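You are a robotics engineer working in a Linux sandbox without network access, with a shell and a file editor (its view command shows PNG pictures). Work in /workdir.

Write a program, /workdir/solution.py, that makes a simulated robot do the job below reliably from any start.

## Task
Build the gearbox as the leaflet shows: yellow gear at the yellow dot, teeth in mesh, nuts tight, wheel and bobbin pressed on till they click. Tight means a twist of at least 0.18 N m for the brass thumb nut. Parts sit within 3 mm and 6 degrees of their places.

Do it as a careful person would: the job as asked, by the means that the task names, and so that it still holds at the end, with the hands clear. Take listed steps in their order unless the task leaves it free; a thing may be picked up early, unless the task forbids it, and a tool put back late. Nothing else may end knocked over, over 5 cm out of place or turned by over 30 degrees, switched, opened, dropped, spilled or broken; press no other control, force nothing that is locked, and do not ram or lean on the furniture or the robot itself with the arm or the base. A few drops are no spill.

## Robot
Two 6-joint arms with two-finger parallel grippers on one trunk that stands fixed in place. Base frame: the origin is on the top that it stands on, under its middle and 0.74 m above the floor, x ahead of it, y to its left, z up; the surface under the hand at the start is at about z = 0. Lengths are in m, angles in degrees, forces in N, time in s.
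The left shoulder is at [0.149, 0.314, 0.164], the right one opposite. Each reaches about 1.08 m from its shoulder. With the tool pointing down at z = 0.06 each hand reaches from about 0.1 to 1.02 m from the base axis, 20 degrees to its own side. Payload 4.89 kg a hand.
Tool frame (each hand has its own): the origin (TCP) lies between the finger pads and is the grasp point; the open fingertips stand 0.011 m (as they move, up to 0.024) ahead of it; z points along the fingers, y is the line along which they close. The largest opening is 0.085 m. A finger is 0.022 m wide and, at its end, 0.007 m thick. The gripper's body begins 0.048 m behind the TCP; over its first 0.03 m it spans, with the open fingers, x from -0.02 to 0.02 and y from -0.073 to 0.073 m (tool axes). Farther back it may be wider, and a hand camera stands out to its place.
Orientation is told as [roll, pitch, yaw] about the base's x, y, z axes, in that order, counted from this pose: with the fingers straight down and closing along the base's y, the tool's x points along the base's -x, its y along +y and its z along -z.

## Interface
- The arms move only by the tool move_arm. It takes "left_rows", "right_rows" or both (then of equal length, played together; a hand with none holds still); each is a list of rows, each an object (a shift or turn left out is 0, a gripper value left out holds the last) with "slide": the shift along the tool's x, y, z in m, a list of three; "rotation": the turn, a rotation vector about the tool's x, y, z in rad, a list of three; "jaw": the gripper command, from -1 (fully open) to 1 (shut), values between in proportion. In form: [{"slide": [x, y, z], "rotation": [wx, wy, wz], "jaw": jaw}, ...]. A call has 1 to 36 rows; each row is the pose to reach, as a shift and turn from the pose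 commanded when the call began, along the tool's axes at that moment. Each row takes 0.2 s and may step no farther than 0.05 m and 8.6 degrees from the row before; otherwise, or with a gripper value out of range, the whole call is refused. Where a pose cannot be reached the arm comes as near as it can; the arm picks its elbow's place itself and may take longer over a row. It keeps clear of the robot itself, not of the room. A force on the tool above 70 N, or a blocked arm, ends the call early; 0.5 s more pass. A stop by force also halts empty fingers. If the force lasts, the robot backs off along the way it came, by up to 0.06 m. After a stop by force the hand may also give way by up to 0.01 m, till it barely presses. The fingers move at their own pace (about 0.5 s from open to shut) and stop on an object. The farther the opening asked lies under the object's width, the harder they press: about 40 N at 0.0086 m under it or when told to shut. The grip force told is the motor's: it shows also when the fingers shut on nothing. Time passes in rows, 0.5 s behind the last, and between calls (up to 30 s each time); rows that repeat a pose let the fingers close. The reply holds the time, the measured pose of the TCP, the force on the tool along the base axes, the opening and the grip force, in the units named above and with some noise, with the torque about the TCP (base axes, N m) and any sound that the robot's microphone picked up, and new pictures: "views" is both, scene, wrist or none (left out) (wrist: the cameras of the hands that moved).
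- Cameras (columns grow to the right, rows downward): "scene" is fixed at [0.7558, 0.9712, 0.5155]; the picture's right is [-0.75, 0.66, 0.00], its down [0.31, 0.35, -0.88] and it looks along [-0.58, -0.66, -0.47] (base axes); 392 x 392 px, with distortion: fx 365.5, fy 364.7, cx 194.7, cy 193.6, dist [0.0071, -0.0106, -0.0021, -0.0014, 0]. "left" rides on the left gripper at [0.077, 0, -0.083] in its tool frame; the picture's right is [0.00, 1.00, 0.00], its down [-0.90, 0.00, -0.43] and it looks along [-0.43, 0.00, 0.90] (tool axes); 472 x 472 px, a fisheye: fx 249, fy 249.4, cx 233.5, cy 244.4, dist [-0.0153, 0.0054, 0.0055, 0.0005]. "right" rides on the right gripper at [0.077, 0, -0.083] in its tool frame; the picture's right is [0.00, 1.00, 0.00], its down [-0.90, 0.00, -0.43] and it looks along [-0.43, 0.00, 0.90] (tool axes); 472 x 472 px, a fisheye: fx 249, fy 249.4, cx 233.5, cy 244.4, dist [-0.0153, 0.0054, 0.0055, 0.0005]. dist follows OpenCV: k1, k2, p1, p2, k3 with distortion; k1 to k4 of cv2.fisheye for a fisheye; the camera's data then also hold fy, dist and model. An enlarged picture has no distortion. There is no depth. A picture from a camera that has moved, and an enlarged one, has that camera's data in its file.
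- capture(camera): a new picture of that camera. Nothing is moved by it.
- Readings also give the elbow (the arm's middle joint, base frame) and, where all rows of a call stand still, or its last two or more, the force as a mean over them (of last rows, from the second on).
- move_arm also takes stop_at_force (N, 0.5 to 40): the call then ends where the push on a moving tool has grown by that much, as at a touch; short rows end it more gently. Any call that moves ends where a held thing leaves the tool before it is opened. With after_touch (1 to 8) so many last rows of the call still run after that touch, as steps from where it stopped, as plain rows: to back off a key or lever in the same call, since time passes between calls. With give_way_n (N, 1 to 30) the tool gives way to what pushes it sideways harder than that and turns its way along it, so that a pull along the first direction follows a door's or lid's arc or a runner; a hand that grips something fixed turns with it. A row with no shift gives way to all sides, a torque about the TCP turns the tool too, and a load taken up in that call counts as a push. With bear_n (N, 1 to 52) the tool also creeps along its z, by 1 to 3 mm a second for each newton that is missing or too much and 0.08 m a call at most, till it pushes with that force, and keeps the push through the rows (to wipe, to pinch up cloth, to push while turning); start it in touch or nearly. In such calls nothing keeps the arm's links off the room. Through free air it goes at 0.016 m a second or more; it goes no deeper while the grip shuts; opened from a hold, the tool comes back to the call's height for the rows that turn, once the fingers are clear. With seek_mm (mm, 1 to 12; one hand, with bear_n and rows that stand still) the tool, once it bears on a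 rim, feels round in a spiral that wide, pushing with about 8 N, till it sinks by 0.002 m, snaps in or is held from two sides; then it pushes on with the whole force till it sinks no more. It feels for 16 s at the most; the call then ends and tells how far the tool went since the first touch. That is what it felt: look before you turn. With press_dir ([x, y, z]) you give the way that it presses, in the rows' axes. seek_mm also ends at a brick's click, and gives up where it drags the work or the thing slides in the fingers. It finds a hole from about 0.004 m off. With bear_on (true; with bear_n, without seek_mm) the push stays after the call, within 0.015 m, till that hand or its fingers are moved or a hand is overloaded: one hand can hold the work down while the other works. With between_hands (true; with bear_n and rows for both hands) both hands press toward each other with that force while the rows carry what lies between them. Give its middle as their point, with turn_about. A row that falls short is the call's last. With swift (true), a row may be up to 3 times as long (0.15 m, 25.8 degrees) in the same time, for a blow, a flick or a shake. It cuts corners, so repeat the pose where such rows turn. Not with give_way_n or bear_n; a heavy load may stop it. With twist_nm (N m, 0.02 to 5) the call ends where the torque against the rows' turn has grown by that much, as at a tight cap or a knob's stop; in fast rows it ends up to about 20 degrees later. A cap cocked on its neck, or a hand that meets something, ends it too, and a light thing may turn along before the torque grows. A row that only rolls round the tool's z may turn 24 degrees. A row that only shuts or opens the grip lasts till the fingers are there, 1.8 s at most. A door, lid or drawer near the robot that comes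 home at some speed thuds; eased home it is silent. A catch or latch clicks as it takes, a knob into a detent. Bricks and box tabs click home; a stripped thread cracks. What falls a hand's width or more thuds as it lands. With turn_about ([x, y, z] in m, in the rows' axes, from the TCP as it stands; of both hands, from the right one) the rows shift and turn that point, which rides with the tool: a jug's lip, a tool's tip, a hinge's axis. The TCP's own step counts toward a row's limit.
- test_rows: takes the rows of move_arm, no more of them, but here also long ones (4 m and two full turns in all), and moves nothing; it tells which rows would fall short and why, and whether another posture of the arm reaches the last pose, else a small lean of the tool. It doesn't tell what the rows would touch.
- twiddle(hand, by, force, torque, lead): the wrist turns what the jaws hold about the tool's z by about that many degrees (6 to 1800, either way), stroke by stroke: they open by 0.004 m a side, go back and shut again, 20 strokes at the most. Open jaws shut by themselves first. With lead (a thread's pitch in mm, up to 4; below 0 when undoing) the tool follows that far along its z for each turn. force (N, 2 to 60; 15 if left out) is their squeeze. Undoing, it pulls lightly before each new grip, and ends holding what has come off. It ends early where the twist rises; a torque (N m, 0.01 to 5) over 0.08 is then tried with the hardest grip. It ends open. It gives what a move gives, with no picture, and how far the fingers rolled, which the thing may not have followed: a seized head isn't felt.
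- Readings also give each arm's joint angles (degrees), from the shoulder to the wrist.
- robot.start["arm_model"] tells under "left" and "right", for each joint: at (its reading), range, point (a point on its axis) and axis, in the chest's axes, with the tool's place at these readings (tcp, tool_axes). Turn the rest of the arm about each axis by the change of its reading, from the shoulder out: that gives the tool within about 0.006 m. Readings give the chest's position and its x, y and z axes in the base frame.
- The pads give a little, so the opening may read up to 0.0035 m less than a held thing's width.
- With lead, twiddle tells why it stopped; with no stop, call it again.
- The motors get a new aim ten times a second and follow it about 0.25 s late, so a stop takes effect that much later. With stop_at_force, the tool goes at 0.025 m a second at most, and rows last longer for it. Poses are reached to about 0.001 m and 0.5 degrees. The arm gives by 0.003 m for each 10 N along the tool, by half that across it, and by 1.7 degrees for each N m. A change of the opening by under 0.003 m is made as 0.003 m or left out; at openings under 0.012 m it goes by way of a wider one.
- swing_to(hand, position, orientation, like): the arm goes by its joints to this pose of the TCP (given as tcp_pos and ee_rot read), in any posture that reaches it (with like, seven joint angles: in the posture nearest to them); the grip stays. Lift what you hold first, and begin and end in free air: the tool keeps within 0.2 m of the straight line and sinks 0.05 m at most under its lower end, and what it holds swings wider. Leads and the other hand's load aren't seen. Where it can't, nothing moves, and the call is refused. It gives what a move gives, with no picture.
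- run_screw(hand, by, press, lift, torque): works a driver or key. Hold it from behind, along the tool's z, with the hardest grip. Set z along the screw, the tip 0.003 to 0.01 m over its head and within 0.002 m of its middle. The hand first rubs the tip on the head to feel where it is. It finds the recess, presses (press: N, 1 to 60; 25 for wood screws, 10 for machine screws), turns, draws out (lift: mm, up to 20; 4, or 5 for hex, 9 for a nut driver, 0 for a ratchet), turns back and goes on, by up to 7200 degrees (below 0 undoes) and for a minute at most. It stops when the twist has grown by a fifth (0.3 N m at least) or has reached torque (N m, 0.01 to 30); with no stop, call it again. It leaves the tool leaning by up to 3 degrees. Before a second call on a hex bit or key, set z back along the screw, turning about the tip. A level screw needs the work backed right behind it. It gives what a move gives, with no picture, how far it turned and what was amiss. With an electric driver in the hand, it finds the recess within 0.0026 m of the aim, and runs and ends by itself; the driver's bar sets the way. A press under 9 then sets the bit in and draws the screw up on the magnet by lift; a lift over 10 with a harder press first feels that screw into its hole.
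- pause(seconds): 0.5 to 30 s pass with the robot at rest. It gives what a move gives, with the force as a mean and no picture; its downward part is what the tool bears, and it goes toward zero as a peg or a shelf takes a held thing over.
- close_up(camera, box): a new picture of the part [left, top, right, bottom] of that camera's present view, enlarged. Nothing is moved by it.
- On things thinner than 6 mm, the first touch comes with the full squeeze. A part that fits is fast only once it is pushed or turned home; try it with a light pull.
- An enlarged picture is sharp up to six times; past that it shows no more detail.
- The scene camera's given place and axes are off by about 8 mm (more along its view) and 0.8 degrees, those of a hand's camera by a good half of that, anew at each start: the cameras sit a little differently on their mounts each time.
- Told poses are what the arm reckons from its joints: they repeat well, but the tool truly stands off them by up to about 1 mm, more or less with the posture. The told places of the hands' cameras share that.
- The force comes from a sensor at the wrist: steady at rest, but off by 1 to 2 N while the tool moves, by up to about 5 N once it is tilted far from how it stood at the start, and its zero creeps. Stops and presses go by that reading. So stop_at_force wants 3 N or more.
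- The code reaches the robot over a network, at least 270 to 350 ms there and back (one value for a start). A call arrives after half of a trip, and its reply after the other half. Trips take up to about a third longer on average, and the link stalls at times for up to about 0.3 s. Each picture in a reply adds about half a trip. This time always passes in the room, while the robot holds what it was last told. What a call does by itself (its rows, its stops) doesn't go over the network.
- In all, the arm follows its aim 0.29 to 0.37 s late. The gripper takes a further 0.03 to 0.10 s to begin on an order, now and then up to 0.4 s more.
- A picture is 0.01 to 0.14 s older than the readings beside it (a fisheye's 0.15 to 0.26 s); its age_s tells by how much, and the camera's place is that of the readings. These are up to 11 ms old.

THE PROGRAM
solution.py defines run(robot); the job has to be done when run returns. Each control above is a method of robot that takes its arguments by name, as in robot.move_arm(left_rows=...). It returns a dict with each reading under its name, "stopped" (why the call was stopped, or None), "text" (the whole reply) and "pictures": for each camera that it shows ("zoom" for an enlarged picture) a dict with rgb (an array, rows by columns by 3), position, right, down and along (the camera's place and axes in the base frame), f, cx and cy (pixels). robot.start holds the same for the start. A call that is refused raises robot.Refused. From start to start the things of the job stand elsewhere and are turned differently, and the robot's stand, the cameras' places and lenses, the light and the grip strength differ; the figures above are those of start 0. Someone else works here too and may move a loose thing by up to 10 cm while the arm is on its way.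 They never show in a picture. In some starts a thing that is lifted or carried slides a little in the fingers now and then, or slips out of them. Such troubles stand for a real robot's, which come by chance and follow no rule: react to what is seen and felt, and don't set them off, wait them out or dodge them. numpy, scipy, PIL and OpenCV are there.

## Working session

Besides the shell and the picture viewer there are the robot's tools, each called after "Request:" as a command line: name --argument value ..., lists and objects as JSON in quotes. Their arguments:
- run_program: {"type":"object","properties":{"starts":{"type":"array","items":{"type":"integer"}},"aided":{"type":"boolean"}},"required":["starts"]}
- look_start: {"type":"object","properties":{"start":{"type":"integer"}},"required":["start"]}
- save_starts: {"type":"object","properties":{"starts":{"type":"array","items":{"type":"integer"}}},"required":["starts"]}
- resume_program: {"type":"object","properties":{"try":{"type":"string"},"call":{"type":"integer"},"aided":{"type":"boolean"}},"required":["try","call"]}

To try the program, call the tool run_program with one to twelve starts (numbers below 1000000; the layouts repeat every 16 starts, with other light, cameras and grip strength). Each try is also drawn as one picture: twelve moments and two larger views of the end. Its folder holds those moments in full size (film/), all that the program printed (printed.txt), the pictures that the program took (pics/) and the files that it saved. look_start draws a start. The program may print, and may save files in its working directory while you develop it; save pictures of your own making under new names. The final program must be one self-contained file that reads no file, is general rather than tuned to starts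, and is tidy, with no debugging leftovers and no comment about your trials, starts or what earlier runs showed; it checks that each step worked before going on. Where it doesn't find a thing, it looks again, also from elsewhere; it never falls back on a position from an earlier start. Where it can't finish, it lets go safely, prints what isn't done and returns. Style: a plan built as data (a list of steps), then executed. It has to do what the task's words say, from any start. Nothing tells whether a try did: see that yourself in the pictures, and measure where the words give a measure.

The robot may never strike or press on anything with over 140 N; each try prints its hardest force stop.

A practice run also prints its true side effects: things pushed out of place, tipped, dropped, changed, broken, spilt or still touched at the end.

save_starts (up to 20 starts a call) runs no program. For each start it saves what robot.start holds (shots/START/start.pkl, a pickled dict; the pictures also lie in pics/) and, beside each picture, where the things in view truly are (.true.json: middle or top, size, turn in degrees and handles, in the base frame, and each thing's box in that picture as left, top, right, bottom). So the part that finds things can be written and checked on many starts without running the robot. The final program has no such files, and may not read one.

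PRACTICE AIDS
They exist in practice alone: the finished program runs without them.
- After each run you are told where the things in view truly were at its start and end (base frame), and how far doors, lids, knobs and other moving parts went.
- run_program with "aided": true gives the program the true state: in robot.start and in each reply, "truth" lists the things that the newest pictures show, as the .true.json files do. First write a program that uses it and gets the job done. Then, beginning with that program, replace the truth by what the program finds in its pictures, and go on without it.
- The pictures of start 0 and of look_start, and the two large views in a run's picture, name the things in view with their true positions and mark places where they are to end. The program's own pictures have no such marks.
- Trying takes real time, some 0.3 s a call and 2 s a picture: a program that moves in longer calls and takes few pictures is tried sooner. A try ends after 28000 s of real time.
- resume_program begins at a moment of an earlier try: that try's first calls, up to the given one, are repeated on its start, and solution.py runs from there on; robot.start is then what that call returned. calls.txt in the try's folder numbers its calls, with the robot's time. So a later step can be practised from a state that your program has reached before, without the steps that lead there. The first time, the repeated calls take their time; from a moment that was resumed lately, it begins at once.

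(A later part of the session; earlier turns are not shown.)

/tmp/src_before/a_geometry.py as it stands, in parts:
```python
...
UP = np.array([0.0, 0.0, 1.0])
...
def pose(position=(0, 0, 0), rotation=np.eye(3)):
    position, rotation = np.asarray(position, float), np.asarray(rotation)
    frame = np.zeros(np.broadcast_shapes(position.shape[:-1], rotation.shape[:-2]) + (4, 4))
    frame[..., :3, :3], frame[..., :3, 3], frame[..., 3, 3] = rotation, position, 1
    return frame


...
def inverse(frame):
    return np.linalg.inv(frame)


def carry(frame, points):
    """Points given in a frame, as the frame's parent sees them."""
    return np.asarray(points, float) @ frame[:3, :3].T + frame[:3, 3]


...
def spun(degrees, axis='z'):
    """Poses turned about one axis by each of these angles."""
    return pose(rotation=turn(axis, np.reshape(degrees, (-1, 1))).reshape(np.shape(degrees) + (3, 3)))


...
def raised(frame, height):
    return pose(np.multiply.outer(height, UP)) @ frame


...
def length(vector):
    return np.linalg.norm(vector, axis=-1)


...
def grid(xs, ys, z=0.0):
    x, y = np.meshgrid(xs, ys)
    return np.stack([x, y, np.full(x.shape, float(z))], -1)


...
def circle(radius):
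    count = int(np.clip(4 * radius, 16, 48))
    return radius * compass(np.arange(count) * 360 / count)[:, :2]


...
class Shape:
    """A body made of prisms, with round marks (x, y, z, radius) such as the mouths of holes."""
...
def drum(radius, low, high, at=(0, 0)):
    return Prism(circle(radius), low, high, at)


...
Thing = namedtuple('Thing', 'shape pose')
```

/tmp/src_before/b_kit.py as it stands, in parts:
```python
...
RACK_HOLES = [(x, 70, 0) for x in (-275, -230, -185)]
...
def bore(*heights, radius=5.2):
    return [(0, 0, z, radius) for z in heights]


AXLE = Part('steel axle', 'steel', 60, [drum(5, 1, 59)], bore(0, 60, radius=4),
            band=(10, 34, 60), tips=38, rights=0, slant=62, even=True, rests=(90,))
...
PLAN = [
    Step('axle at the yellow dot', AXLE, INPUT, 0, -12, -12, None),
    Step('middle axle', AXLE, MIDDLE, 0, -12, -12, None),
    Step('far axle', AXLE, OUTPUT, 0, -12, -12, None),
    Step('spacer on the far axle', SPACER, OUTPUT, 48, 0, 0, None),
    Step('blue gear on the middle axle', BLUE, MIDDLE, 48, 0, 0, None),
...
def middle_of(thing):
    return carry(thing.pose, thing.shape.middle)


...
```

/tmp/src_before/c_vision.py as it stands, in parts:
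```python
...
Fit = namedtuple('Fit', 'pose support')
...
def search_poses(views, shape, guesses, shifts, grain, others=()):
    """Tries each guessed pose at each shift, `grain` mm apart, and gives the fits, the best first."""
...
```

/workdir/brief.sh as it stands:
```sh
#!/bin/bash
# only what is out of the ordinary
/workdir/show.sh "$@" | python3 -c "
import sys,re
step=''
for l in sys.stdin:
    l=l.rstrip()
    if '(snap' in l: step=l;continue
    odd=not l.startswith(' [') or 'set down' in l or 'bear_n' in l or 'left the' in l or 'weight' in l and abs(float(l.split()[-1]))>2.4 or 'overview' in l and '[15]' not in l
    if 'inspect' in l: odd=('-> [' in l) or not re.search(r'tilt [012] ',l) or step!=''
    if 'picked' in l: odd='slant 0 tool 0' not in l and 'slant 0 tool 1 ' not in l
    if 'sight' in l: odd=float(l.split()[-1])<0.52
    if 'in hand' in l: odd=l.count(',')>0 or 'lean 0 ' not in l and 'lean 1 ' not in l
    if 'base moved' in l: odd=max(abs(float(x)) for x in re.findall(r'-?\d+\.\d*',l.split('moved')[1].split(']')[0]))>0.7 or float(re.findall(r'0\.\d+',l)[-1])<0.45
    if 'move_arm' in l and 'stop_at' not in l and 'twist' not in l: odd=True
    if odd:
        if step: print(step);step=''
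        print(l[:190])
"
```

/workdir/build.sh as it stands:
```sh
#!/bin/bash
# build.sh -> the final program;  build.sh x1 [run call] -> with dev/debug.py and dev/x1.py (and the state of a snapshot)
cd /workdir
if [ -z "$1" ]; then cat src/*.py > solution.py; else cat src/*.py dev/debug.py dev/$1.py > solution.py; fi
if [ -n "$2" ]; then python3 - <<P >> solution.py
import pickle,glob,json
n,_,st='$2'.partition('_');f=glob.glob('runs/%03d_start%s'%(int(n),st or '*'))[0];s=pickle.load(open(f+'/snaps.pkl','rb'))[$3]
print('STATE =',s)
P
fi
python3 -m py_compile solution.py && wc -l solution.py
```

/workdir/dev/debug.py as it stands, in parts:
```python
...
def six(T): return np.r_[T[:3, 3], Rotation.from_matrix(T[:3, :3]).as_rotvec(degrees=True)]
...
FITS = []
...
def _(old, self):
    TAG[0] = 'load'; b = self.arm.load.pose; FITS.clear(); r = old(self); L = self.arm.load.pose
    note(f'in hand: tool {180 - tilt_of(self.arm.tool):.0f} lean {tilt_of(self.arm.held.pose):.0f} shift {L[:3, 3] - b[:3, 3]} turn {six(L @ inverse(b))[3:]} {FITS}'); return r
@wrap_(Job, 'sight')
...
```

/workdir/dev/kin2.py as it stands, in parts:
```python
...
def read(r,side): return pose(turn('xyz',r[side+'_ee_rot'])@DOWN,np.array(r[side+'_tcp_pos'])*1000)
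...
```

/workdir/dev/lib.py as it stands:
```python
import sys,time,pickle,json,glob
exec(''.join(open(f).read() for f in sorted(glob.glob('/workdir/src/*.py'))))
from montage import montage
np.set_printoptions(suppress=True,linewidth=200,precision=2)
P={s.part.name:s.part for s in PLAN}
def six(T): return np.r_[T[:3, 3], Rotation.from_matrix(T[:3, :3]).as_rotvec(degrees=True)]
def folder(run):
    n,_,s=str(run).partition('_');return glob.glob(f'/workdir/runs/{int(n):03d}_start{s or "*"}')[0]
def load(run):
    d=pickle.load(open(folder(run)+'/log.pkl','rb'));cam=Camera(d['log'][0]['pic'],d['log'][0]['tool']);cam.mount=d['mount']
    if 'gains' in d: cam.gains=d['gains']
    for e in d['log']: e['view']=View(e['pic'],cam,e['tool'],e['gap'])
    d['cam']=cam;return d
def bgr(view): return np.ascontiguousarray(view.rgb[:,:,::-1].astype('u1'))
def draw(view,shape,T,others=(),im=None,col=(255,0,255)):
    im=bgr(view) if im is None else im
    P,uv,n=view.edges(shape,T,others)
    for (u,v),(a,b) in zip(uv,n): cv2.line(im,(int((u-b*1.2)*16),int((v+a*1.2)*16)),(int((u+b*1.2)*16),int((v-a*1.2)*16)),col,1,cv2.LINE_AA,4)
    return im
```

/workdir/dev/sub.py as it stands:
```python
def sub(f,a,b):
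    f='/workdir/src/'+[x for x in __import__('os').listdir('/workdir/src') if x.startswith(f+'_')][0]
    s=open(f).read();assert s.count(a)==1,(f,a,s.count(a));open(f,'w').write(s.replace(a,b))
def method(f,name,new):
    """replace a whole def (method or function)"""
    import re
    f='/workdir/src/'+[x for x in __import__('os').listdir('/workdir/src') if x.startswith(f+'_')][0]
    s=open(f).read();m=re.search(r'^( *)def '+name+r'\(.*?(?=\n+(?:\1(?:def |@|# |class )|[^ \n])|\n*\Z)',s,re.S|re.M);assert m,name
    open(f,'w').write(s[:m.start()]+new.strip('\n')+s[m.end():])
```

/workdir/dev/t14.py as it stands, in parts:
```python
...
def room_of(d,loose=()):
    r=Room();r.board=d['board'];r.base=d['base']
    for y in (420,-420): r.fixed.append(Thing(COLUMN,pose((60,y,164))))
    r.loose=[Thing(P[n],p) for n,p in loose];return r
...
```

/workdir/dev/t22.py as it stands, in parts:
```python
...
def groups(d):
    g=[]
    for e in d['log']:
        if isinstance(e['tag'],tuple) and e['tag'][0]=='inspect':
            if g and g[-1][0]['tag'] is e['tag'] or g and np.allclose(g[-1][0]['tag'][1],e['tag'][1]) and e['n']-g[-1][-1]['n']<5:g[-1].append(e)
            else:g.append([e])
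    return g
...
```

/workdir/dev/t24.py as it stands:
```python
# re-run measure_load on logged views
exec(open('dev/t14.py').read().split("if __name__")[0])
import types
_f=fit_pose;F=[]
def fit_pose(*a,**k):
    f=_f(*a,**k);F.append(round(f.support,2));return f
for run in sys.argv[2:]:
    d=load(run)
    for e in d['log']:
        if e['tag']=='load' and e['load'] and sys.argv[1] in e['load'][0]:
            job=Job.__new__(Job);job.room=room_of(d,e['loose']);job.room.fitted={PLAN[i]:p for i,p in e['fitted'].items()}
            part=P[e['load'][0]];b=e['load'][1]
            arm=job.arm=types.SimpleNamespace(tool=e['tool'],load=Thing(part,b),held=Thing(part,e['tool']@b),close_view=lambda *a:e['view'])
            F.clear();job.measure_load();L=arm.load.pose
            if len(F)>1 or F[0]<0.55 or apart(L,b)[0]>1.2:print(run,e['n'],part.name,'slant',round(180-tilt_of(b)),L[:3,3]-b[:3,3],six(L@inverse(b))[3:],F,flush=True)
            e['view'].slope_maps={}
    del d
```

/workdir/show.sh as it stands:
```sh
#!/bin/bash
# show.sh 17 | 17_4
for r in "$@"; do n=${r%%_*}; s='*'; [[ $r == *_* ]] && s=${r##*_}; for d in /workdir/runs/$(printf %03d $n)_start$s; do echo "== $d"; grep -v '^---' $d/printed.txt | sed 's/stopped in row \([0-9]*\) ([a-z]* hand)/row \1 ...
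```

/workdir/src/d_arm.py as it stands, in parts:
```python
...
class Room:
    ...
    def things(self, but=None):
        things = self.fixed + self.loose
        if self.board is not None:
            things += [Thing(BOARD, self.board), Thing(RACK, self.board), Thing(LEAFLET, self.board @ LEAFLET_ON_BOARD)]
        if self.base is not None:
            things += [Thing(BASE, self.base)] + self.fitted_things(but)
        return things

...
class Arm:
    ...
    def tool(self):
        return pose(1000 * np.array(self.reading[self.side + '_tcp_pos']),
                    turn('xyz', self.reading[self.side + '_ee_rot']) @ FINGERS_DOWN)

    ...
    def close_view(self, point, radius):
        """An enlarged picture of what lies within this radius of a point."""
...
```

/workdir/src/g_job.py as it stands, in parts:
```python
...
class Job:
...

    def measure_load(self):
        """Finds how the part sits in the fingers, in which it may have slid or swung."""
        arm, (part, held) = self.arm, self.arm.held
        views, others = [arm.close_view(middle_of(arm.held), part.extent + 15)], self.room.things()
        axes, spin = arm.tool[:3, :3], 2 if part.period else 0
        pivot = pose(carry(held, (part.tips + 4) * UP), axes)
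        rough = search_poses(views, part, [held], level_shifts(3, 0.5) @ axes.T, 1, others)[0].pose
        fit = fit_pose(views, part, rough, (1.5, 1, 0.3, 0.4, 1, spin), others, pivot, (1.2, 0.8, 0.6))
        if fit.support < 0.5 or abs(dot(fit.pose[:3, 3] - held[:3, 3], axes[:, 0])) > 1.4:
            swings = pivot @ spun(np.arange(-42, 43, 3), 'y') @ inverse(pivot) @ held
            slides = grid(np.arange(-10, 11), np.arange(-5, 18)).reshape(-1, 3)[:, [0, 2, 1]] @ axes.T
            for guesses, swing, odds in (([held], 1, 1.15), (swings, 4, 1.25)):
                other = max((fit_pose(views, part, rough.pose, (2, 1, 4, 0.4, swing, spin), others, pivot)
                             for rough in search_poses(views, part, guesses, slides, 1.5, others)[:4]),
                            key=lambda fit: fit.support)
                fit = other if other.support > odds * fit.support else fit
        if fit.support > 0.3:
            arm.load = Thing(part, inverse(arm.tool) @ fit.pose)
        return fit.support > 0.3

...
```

View /workdir/pics/a.png

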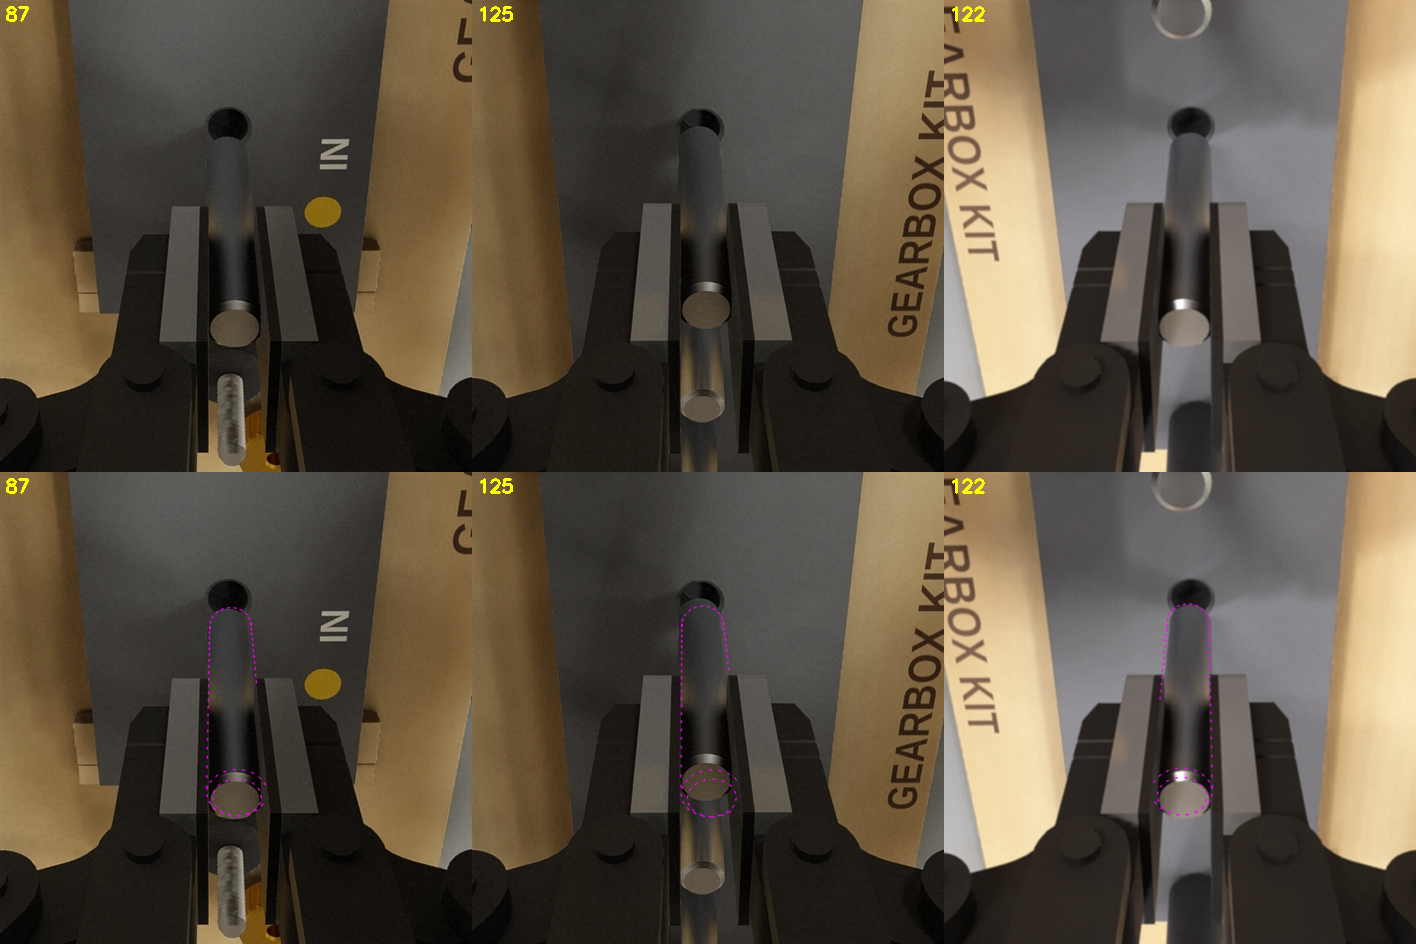

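```bash
cd /workdir; cat > /tmp/e.py <<'E'
exec(open('/workdir/dev/sub.py').read())
method('g','measure_load','''
    def measure_load(self):
        """Finds how the part sits in the fingers. That it has slid or swung takes the better support to believe."""
        arm, (part, held) = self.arm, self.arm.held
        views, others = [arm.close_view(middle_of(arm.held), part.extent + 15)], self.room.things()
        axes, spin = arm.tool[:3, :3], 2 if part.period else 0
        pivot = pose(carry(held, (part.tips + 4) * UP), axes)
        swings = pivot @ spun(np.arange(-42, 43, 3), 'y') @ inverse(pivot) @ held
        slides = grid(np.arange(-10, 11), np.arange(-5, 18)).reshape(-1, 3)[:, [0, 2, 1]] @ axes.T
        fit = fit_pose(views, part, held, (0.7, 1, 0.3, 0.4, 0.7, spin), others, pivot, (1.6, 1.1, 0.8, 0.6))
        for guesses, swing, odds in ((pose(slides[::7] / 8) @ held, 1, 1.12), (swings, 4, 1.2)):
            other = max((fit_pose(views, part, rough.pose, (2, 1, 3, 0.4, swing, spin), others, pivot, (1.4, 1, 0.8, 0.6))
                         for rough in search_poses(views, part, guesses, slides, 1.2, others)[:4]),
                        key=lambda fit: fit.support)
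            fit = other if other.support > odds * fit.support else fit
        if fit.support > 0.3:
            arm.load = Thing(part, inverse(arm.tool) @ fit.pose)
        return fit.support > 0.3
''')
sub('g','(pose(slides[::7] / 8) @ held, 1, 1.12)','([held], 1, 1.12)')
E
python3 /tmp/e.py; cat > dev/t26.py <<'E'
exec(open('dev/t22.py').read().split("if __name__=='__main__':\n  for run")[0])
S=[]
for run in '18_18 18_20 18_24 19_25 19_26 19_36 19_45'.split():
    d=load(run)
    for e in d['log']:
        if e['tag']=='load' and e['load'] and 'axle' in e['load'][0] and (run,e['n'])!=('19_25',125): S.append(([e['view']],e['tool']@e['load'][1],[]))
    room=room_of(d);H=carry(room.board,RACK_HOLES)
    for g in groups(d):
        t=g[0]['tag'];k=length((H-t[1])[:,:2]).argmin()
        if len(g)>1 and 'steel axle' in t[2] and length((H-t[1])[k,:2])<5:S.append(([e['view'] for e in g[:2]],pose(H[k]+18*UP),room.things()))
    del d
for c,r in ((1,4),(0.8,4.2),(0.7,4.3),(0.5,4.5),(1,4.3),(0.5,4.2)):
    sh=Shape([drum(5,c,60-c)],bore(0,60,radius=r))
    s=np.array([(len(V),fit_pose(V,sh,T,(1,1,0.5,0.5,0.5,0),o,T@pose(50*UP)).support) for V,T,o in S])
    print(c,r,s[s[:,0]==1,1].mean().round(3),s[s[:,0]==2,1].mean().round(3))
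E
python3 dev/t26.py
```

```text
1 4 0.597 0.689
0.8 4.2 0.6 0.683
0.7 4.3 0.589 0.654
0.5 4.5 0.596 0.605
1 4.3 0.598 0.666
0.5 4.2 0.58 0.667
```

```bash
cd /workdir; sed -i 's/bore(0, 60, radius=4)/bore(0, 60, radius=4.1)/' src/b_kit.py; sed -i 's/if len(F)>1 or F\[0\]<0.55 or apart(L,b)\[0\]>1.2/if F[0]<0.53 or apart(L,b)[0]>1.2/' dev/t24.py; R="18_18 18_20 18_24 19_19 19_25 19_26 19_30 19_36 19_45"; python3 dev/t24.py "" $R | cut -c1-170 | awk '{k=$1" "$3$4$5; if(c[k]++<4)print}'; sed -i 's/np.clip(4 \* radius, 16, 48)/np.clip(4 * radius, 30, 48)/' src/a_geometry.py; echo;  python3 dev/t24.py "" $R | cut -c1-170 | awk '{k=$1" "$3$4$5; if(c[k]++<4)print}'
```

```text
18_20 122 steel axle slant 0 [ 2.22 -0.02 -0.33] [-0.2   2.93  0.  ] [0.67, 0.49, 0.66, 0.62, 0.69, 0.67]
18_24 109 steel axle slant 0 [-0.08  0.35 -0.06] [-0.22  0.43  0.  ] [0.48, 0.37, 0.49, 0.44, 0.43, 0.44]
18_24 122 steel axle slant 0 [-0.14  0.57 -0.13] [-0.14  0.43  0.  ] [0.5, 0.52, 0.52, 0.56, 0.45, 0.53]
19_19 256 brass thumb nut slant 10 [-3.85  0.53  6.22] [-0.06 -1.18 -0.  ] [0.4, 0.76, 0.53, 0.72, 0.56, 0.52]
19_25 87 steel axle slant 0 [-0.25 -0.07 -0.08] [-0.16  0.25 -0.  ] [0.42, 0.41, 0.46, 0.4, 0.42, 0.42]
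19_25 112 steel axle slant 0 [-0.01  0.48 -0.06] [-0.1   0.34  0.  ] [0.52, 0.43, 0.51, 0.5, 0.45, 0.48]
19_25 125 steel axle slant 0 [-2.7  -0.89 16.77] [0.8  0.08 0.  ] [0.35, 0.4, 0.37, 0.39, 0.35, 0.34]
19_25 152 blue double gear slant 0 [ 0.04  0.05 -0.36] [-0.11 -0.74 -0.  ] [0.52, 0.53, 0.53, 0.53, 0.53, 0.37]
19_30 124 steel axle slant 0 [ 0.46 -0.54 -0.  ] [ 0.6   0.37 -0.  ] [0.47, 0.39, 0.54, 0.51, 0.44, 0.47]
19_30 433 brass thumb nut slant 0 [-2.62  0.14  1.79] [-0.07 -5.4   0.  ] [0.49, 0.53, 0.3, 0.57, 0.58, 0.6]
19_30 507 brass thumb nut slant 2 [-2.12 -0.25  2.4 ] [ 0.14 -0.17  0.  ] [0.59, 0.68, 0.69, 0.54, 0.67, 0.56]
19_36 361 black hand wheel slant 0 [-0.9   0.84  0.31] [-0.11 -0.08 -0.  ] [0.65, 0.66, 0.63, 0.58, 0.59, 0.63]

18_20 122 steel axle slant 0 [ 2.16  0.   -0.31] [-0.28  2.92  0.  ] [0.72, 0.6, 0.73, 0.64, 0.62, 0.64]
18_24 109 steel axle slant 0 [-0.19  0.36 -0.06] [-0.25  0.41  0.  ] [0.5, 0.32, 0.43, 0.31, 0.41, 0.39]
19_19 120 steel axle slant 0 [ 1.97 -0.01 -3.38] [-0.1   0.66 -0.  ] [0.51, 0.49, 0.59, 0.59, 0.58, 0.63]
19_19 256 brass thumb nut slant 10 [-3.55  0.54  5.82] [-0.07 -0.99 -0.  ] [0.39, 0.75, 0.53, 0.53, 0.68, 0.53]
19_25 87 steel axle slant 0 [-0.28 -0.1  -0.03] [-0.24  0.31 -0.  ] [0.49, 0.49, 0.48, 0.37, 0.49, 0.33]
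19_25 125 steel axle slant 0 [-9.53  0.05  8.55] [-0.57 -5.12  0.09] [0.32, 0.35, 0.31, 0.38, 0.33, 0.49]
19_25 152 blue double gear slant 0 [ 0.04  0.05 -0.35] [-0.1  -0.73  0.  ] [0.52, 0.54, 0.54, 0.53, 0.54, 0.36]
19_30 124 steel axle slant 0 [ 9.27 -0.34 -2.51] [-0.38 23.36 -0.07] [0.42, 0.38, 0.52, 0.49, 0.43, 0.48]
19_30 394 brass thumb nut slant 0 [-3.21  0.43  2.52] [-0.08 -6.77  0.  ] [0.49, 0.46, 0.48, 0.63, 0.65, 0.54]
19_30 406 brass thumb nut slant 2 [-2.3  -0.12  2.46] [ 0.08 -4.1  -0.  ] [0.53, 0.49, 0.49, 0.65, 0.51, 0.65]
19_30 433 brass thumb nut slant 0 [-3.63  0.22  2.49] [ 0.09 -8.04 -0.  ] [0.46, 0.48, 0.51, 0.58, 0.52, 0.51]
19_30 490 brass thumb nut slant 0 [-3.49 -0.3   2.61] [ 0.06 -7.75 -0.  ] [0.49, 0.48, 0.5, 0.63, 0.52, 0.56]
19_36 361 black hand wheel slant 0 [-0.9   0.84  0.31] [-0.11 -0.08 -0.  ] [0.65, 0.66, 0.63, 0.58, 0.59, 0.63]
```

```bash
cd /workdir; sed -i 's/np.clip(4 \* radius, 30, 48)/np.clip(4 * radius, 16, 48)/' src/a_geometry.py; cat > dev/t27.py <<'E'
exec(open('dev/t14.py').read().split("if __name__")[0])
ims=[]
for run,n in (('19_25',125),('19_30',124),('19_19',120),('18_20',122)):
    d=load(run);e=[e for e in d['log'] if e['n']==n][0];v=e['view'];T=e['tool']@e['load'][1];A=e['tool'][:3,:3]
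    room=room_of(d,e['loose']);room.fitted={PLAN[i]:p for i,p in e['fitted'].items()}
    R=[]
    for z in range(-6,13,2):
        f=fit_pose([v],AXLE,pose(A@[0,0,z])@T,(1,1,1.5,0.3,0.3,0),room.things(),pose(carry(T,42*UP),A),(1.4,1,0.8,0.6));R.append((round(f.support,2),(f.pose[:3,3]-T[:3,3])@A,f.pose))
    print(run,[(r[0],*r[1][[0,2]].round(1).tolist()) for r in R])
    im=draw(v,AXLE,max(R,key=lambda r:r[0])[2]);ims.append(im[90:370,150:320].copy());ims.append(bgr(v)[90:370,150:320].copy())
cv2.imwrite('pics/a.png',cv2.resize(np.hstack(ims),None,fx=1.3,fy=1.3))
E
rm -f pics/a.png; python3 dev/t27.py; for r in 19_30 19_19 18_20; do ./show.sh $r | grep -A3 -E "\[(124|120|122)\] in hand" | cut -c1-150; done
```

```text
19_25 [(0.31, -0.8, -5.8), (0.33, -0.7, -3.9), (0.31, -0.4, -1.1), (0.34, -0.7, 0.7), (0.47, 0.6, 3.0), (0.52, 0.2, 3.8), (0.43, -1.5, 7.5), (0.43, -1.7, 7.9), (0.31, -0.9, 10.1), (0.38, 0.7, 12.7)]
19_30 [(0.42, 0.1, -4.4), (0.44, -0.1, -3.8), (0.57, 2.2, -4.1), (0.47, 0.6, -0.4), (0.47, 0.3, 0.3), (0.45, -0.7, 2.4), (0.4, -0.2, 6.2), (0.37, 0.5, 8.3), (0.37, 0.0, 8.8), (0.44, 1.1, 12.7)]
19_19 [(0.41, 0.8, -6.0), (0.46, 0.6, -4.4), (0.67, 2.0, -3.6), (0.54, 0.4, -0.3), (0.54, 0.3, -0.0), (0.4, 0.5, 3.9), (0.41, 0.5, 6.1), (0.41, 0.7, 8.4), (0.41, 0.4, 8.8), (0.51, 1.3, 11.6)]
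18_20 [(0.44, 0.6, -4.9), (0.45, 0.3, -3.6), (0.55, -0.3, -0.7), (0.57, -0.5, -0.5), (0.52, 0.9, 2.4), (0.5, 0.1, 4.2), (0.49, -0.2, 4.9), (0.44, 0.5, 7.6), (0.48, 1.4, 9.4), (0.44, 0.5, 12.0)]
 [124] in hand: tool 0 lean 14 shift [ 5. -0.4 5.1] turn [-0. 13.7 -0. ] [0.5, 0.65, 0.47, 0.49, 0.5]
 [127] sight [ 0. -0.4 -1.5] spin 0 support 0.62
 [127] lowered [ 0.8 -0. -2.1]
 [130] sight [-0.2 0.1 8.1] spin -0 support 0.33
 [120] in hand: tool 0 lean 0 shift [ 0.2 -0.1 -0. ] turn [ 0.2 -0.1 -0. ] [0.61]
 [123] sight [-0.1 -0. 14.6] spin 0 support 0.41
 [124] move_arm {'bear_n': 13} {'stopped': None} gap 9.9 tool [-7.7 1. 46.3]
middle axle: the steel axle came to no rest
 [122] in hand: shift [ 0.2 -0. -0. ] turn [0.3 1. 0. ] [0.6]
 [125] sight [ 0.1 1. 13.5] spin -0 support 0.47
 [126] move_arm {'bear_n': 9, 'seek_mm': 5} {'stopped': 'row 3: it sank and bears again, or is held from two sides', 'time': 282.1, 'head pan, tilt': 
 [127] lowered [-2.8 0.4 -1.3]
```

View /workdir/pics/a.png

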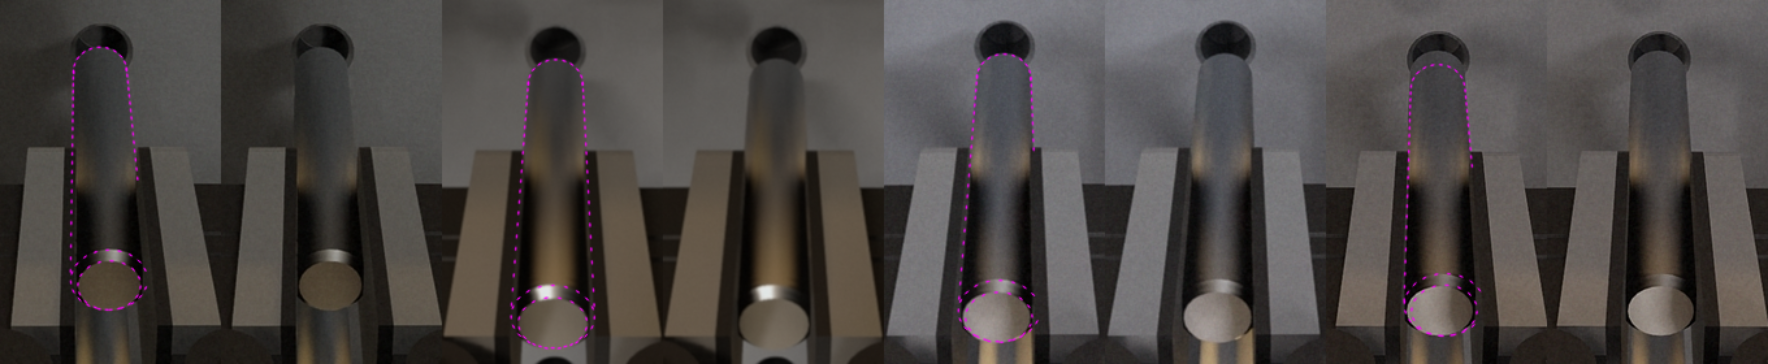

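```bash
cd /workdir; cat > /tmp/e.py <<'E'
exec(open('/workdir/dev/sub.py').read())
method('g','measure_load','''
    def measure_load(self):
        """Finds how the part sits in the fingers. That it has slid or swung takes the better support to believe."""
        arm, (part, held) = self.arm, self.arm.held
        views, others = [arm.close_view(middle_of(arm.held), part.extent + 15)], self.room.things()
        axes, spin = arm.tool[:3, :3], 2 if part.period else 0
        pivot = pose(carry(held, (part.tips + 4) * UP), axes)
        swings = pivot @ spun(np.arange(-42, 43, 3), 'y') @ inverse(pivot) @ held
        slides = grid(np.arange(-10, 11), np.arange(-5, 18)).reshape(-1, 3)[:, [0, 2, 1]] @ axes.T
        swung = [rough.pose for rough in search_poses(views, part, swings, slides, 1.3, others)[:5]]
        slid = [*raised(held, np.arange(-15, 5, 1.5)), search_poses(views, part, [held], slides, 1.3, others)[0].pose]
        fit = Fit(held, 0.0)
        for guesses, slack, odds in (([held], (0.7, 1, 0.3, 0.4, 0.7), 1), (slid, (1, 1, 1.5, 0.4, 0.7), 1.12),
                                     (swung, (2, 1, 3, 0.4, 4), 1.25)):
            other = max((fit_pose(views, part, guess, (*slack, spin), others, pivot, (1.6, 1.1, 0.8, 0.6))
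                         for guess in guesses), key=lambda fit: fit.support)
            fit = other if other.support > odds * fit.support else fit
        if fit.support > 0.3:
            arm.load = Thing(part, inverse(arm.tool) @ fit.pose)
        return fit.support > 0.3
''')
s=open('/workdir/dev/debug.py').read()
s=s.replace("turn {six(L @ inverse(b))[3:]} {FITS}')","turn {six(L @ inverse(b))[3:]} {[FITS[0], max(FITS[1:-5]), max(FITS[-5:])]}')")
open('/workdir/dev/debug.py','w').write(s)
s=open('/workdir/brief.sh').read()
s=s.replace("odd=l.count(',')>0 or 'lean 0 '","odd=float(re.findall(r'0\.\d+',l)[-3])<0.47 or max(abs(float(x)) for x in l.split('shift [')[1].split(']')[0].split())>1.1 or 'lean 0 '")
open('/workdir/brief.sh','w').write(s)
E
python3 /tmp/e.py; sed -i 's/\[3:\],F,flush/[3:],F[0],max(F[1:-5]),max(F[-5:]),flush/' dev/t24.py;  R="18_18 18_20 18_24 19_19 19_25 19_26 19_30 19_36 19_45"; time python3 dev/t24.py "" $R | cut -c1-170 | awk '{k=$1" "$3$4$5; if(c[k]++<4)print}'; ./build.sh x0
```

```text
18_20 122 steel axle slant 0 [ 2.22 -0.02 -0.33] [-0.2   2.93  0.  ] 0.67 0.68 0.67
18_24 109 steel axle slant 0 [-0.08  0.35 -0.06] [-0.22  0.43  0.  ] 0.48 0.48 0.45
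18_24 122 steel axle slant 0 [-0.14  0.57 -0.13] [-0.14  0.43  0.  ] 0.5 0.55 0.55
19_19 120 steel axle slant 0 [ 1.81 -0.05 -3.05] [0.18 0.88 0.  ] 0.53 0.66 0.62
19_19 256 brass thumb nut slant 10 [-3.01  0.61  5.16] [-0.1  -0.56 -0.  ] 0.4 0.76 0.72
19_25 87 steel axle slant 0 [-0.25 -0.07 -0.08] [-0.16  0.25 -0.  ] 0.42 0.43 0.46
19_25 112 steel axle slant 0 [-0.01  0.48 -0.06] [-0.1   0.34  0.  ] 0.52 0.51 0.51
19_25 125 steel axle slant 0 [ 0.11 -0.78  4.06] [-0.03  0.25  0.  ] 0.35 0.52 0.44
19_25 152 blue double gear slant 0 [ 0.04  0.05 -0.36] [-0.11 -0.74 -0.  ] 0.52 0.53 0.53
19_30 124 steel axle slant 0 [ 2.03 -0.46 -3.34] [ 0.11  0.96 -0.  ] 0.47 0.56 0.59
19_30 433 brass thumb nut slant 0 [-2.98  0.22  2.22] [ 0.12 -5.28 -0.  ] 0.49 0.51 0.61
19_30 507 brass thumb nut slant 2 [-1.78 -0.25  2.06] [0.19 0.13 0.  ] 0.59 0.67 0.68
19_36 361 black hand wheel slant 0 [-0.9   0.84  0.31] [-0.11 -0.08 -0.  ] 0.65 0.66 0.63
1746 solution.py/tmp/e.py:27: SyntaxWarning: invalid escape sequence '\.'
  s=s.replace("odd=l.count(',')>0 or 'lean 0 '","odd=float(re.findall(r'0\.\d+',l)[-3])<0.47 or max(abs(float(x)) for x in l.split('shift [')[1].split(']')[0].split())>1.1 or 'lean 0 '")

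real	2m46.458s
user	2m44.657s
sys	0m1.934s
```

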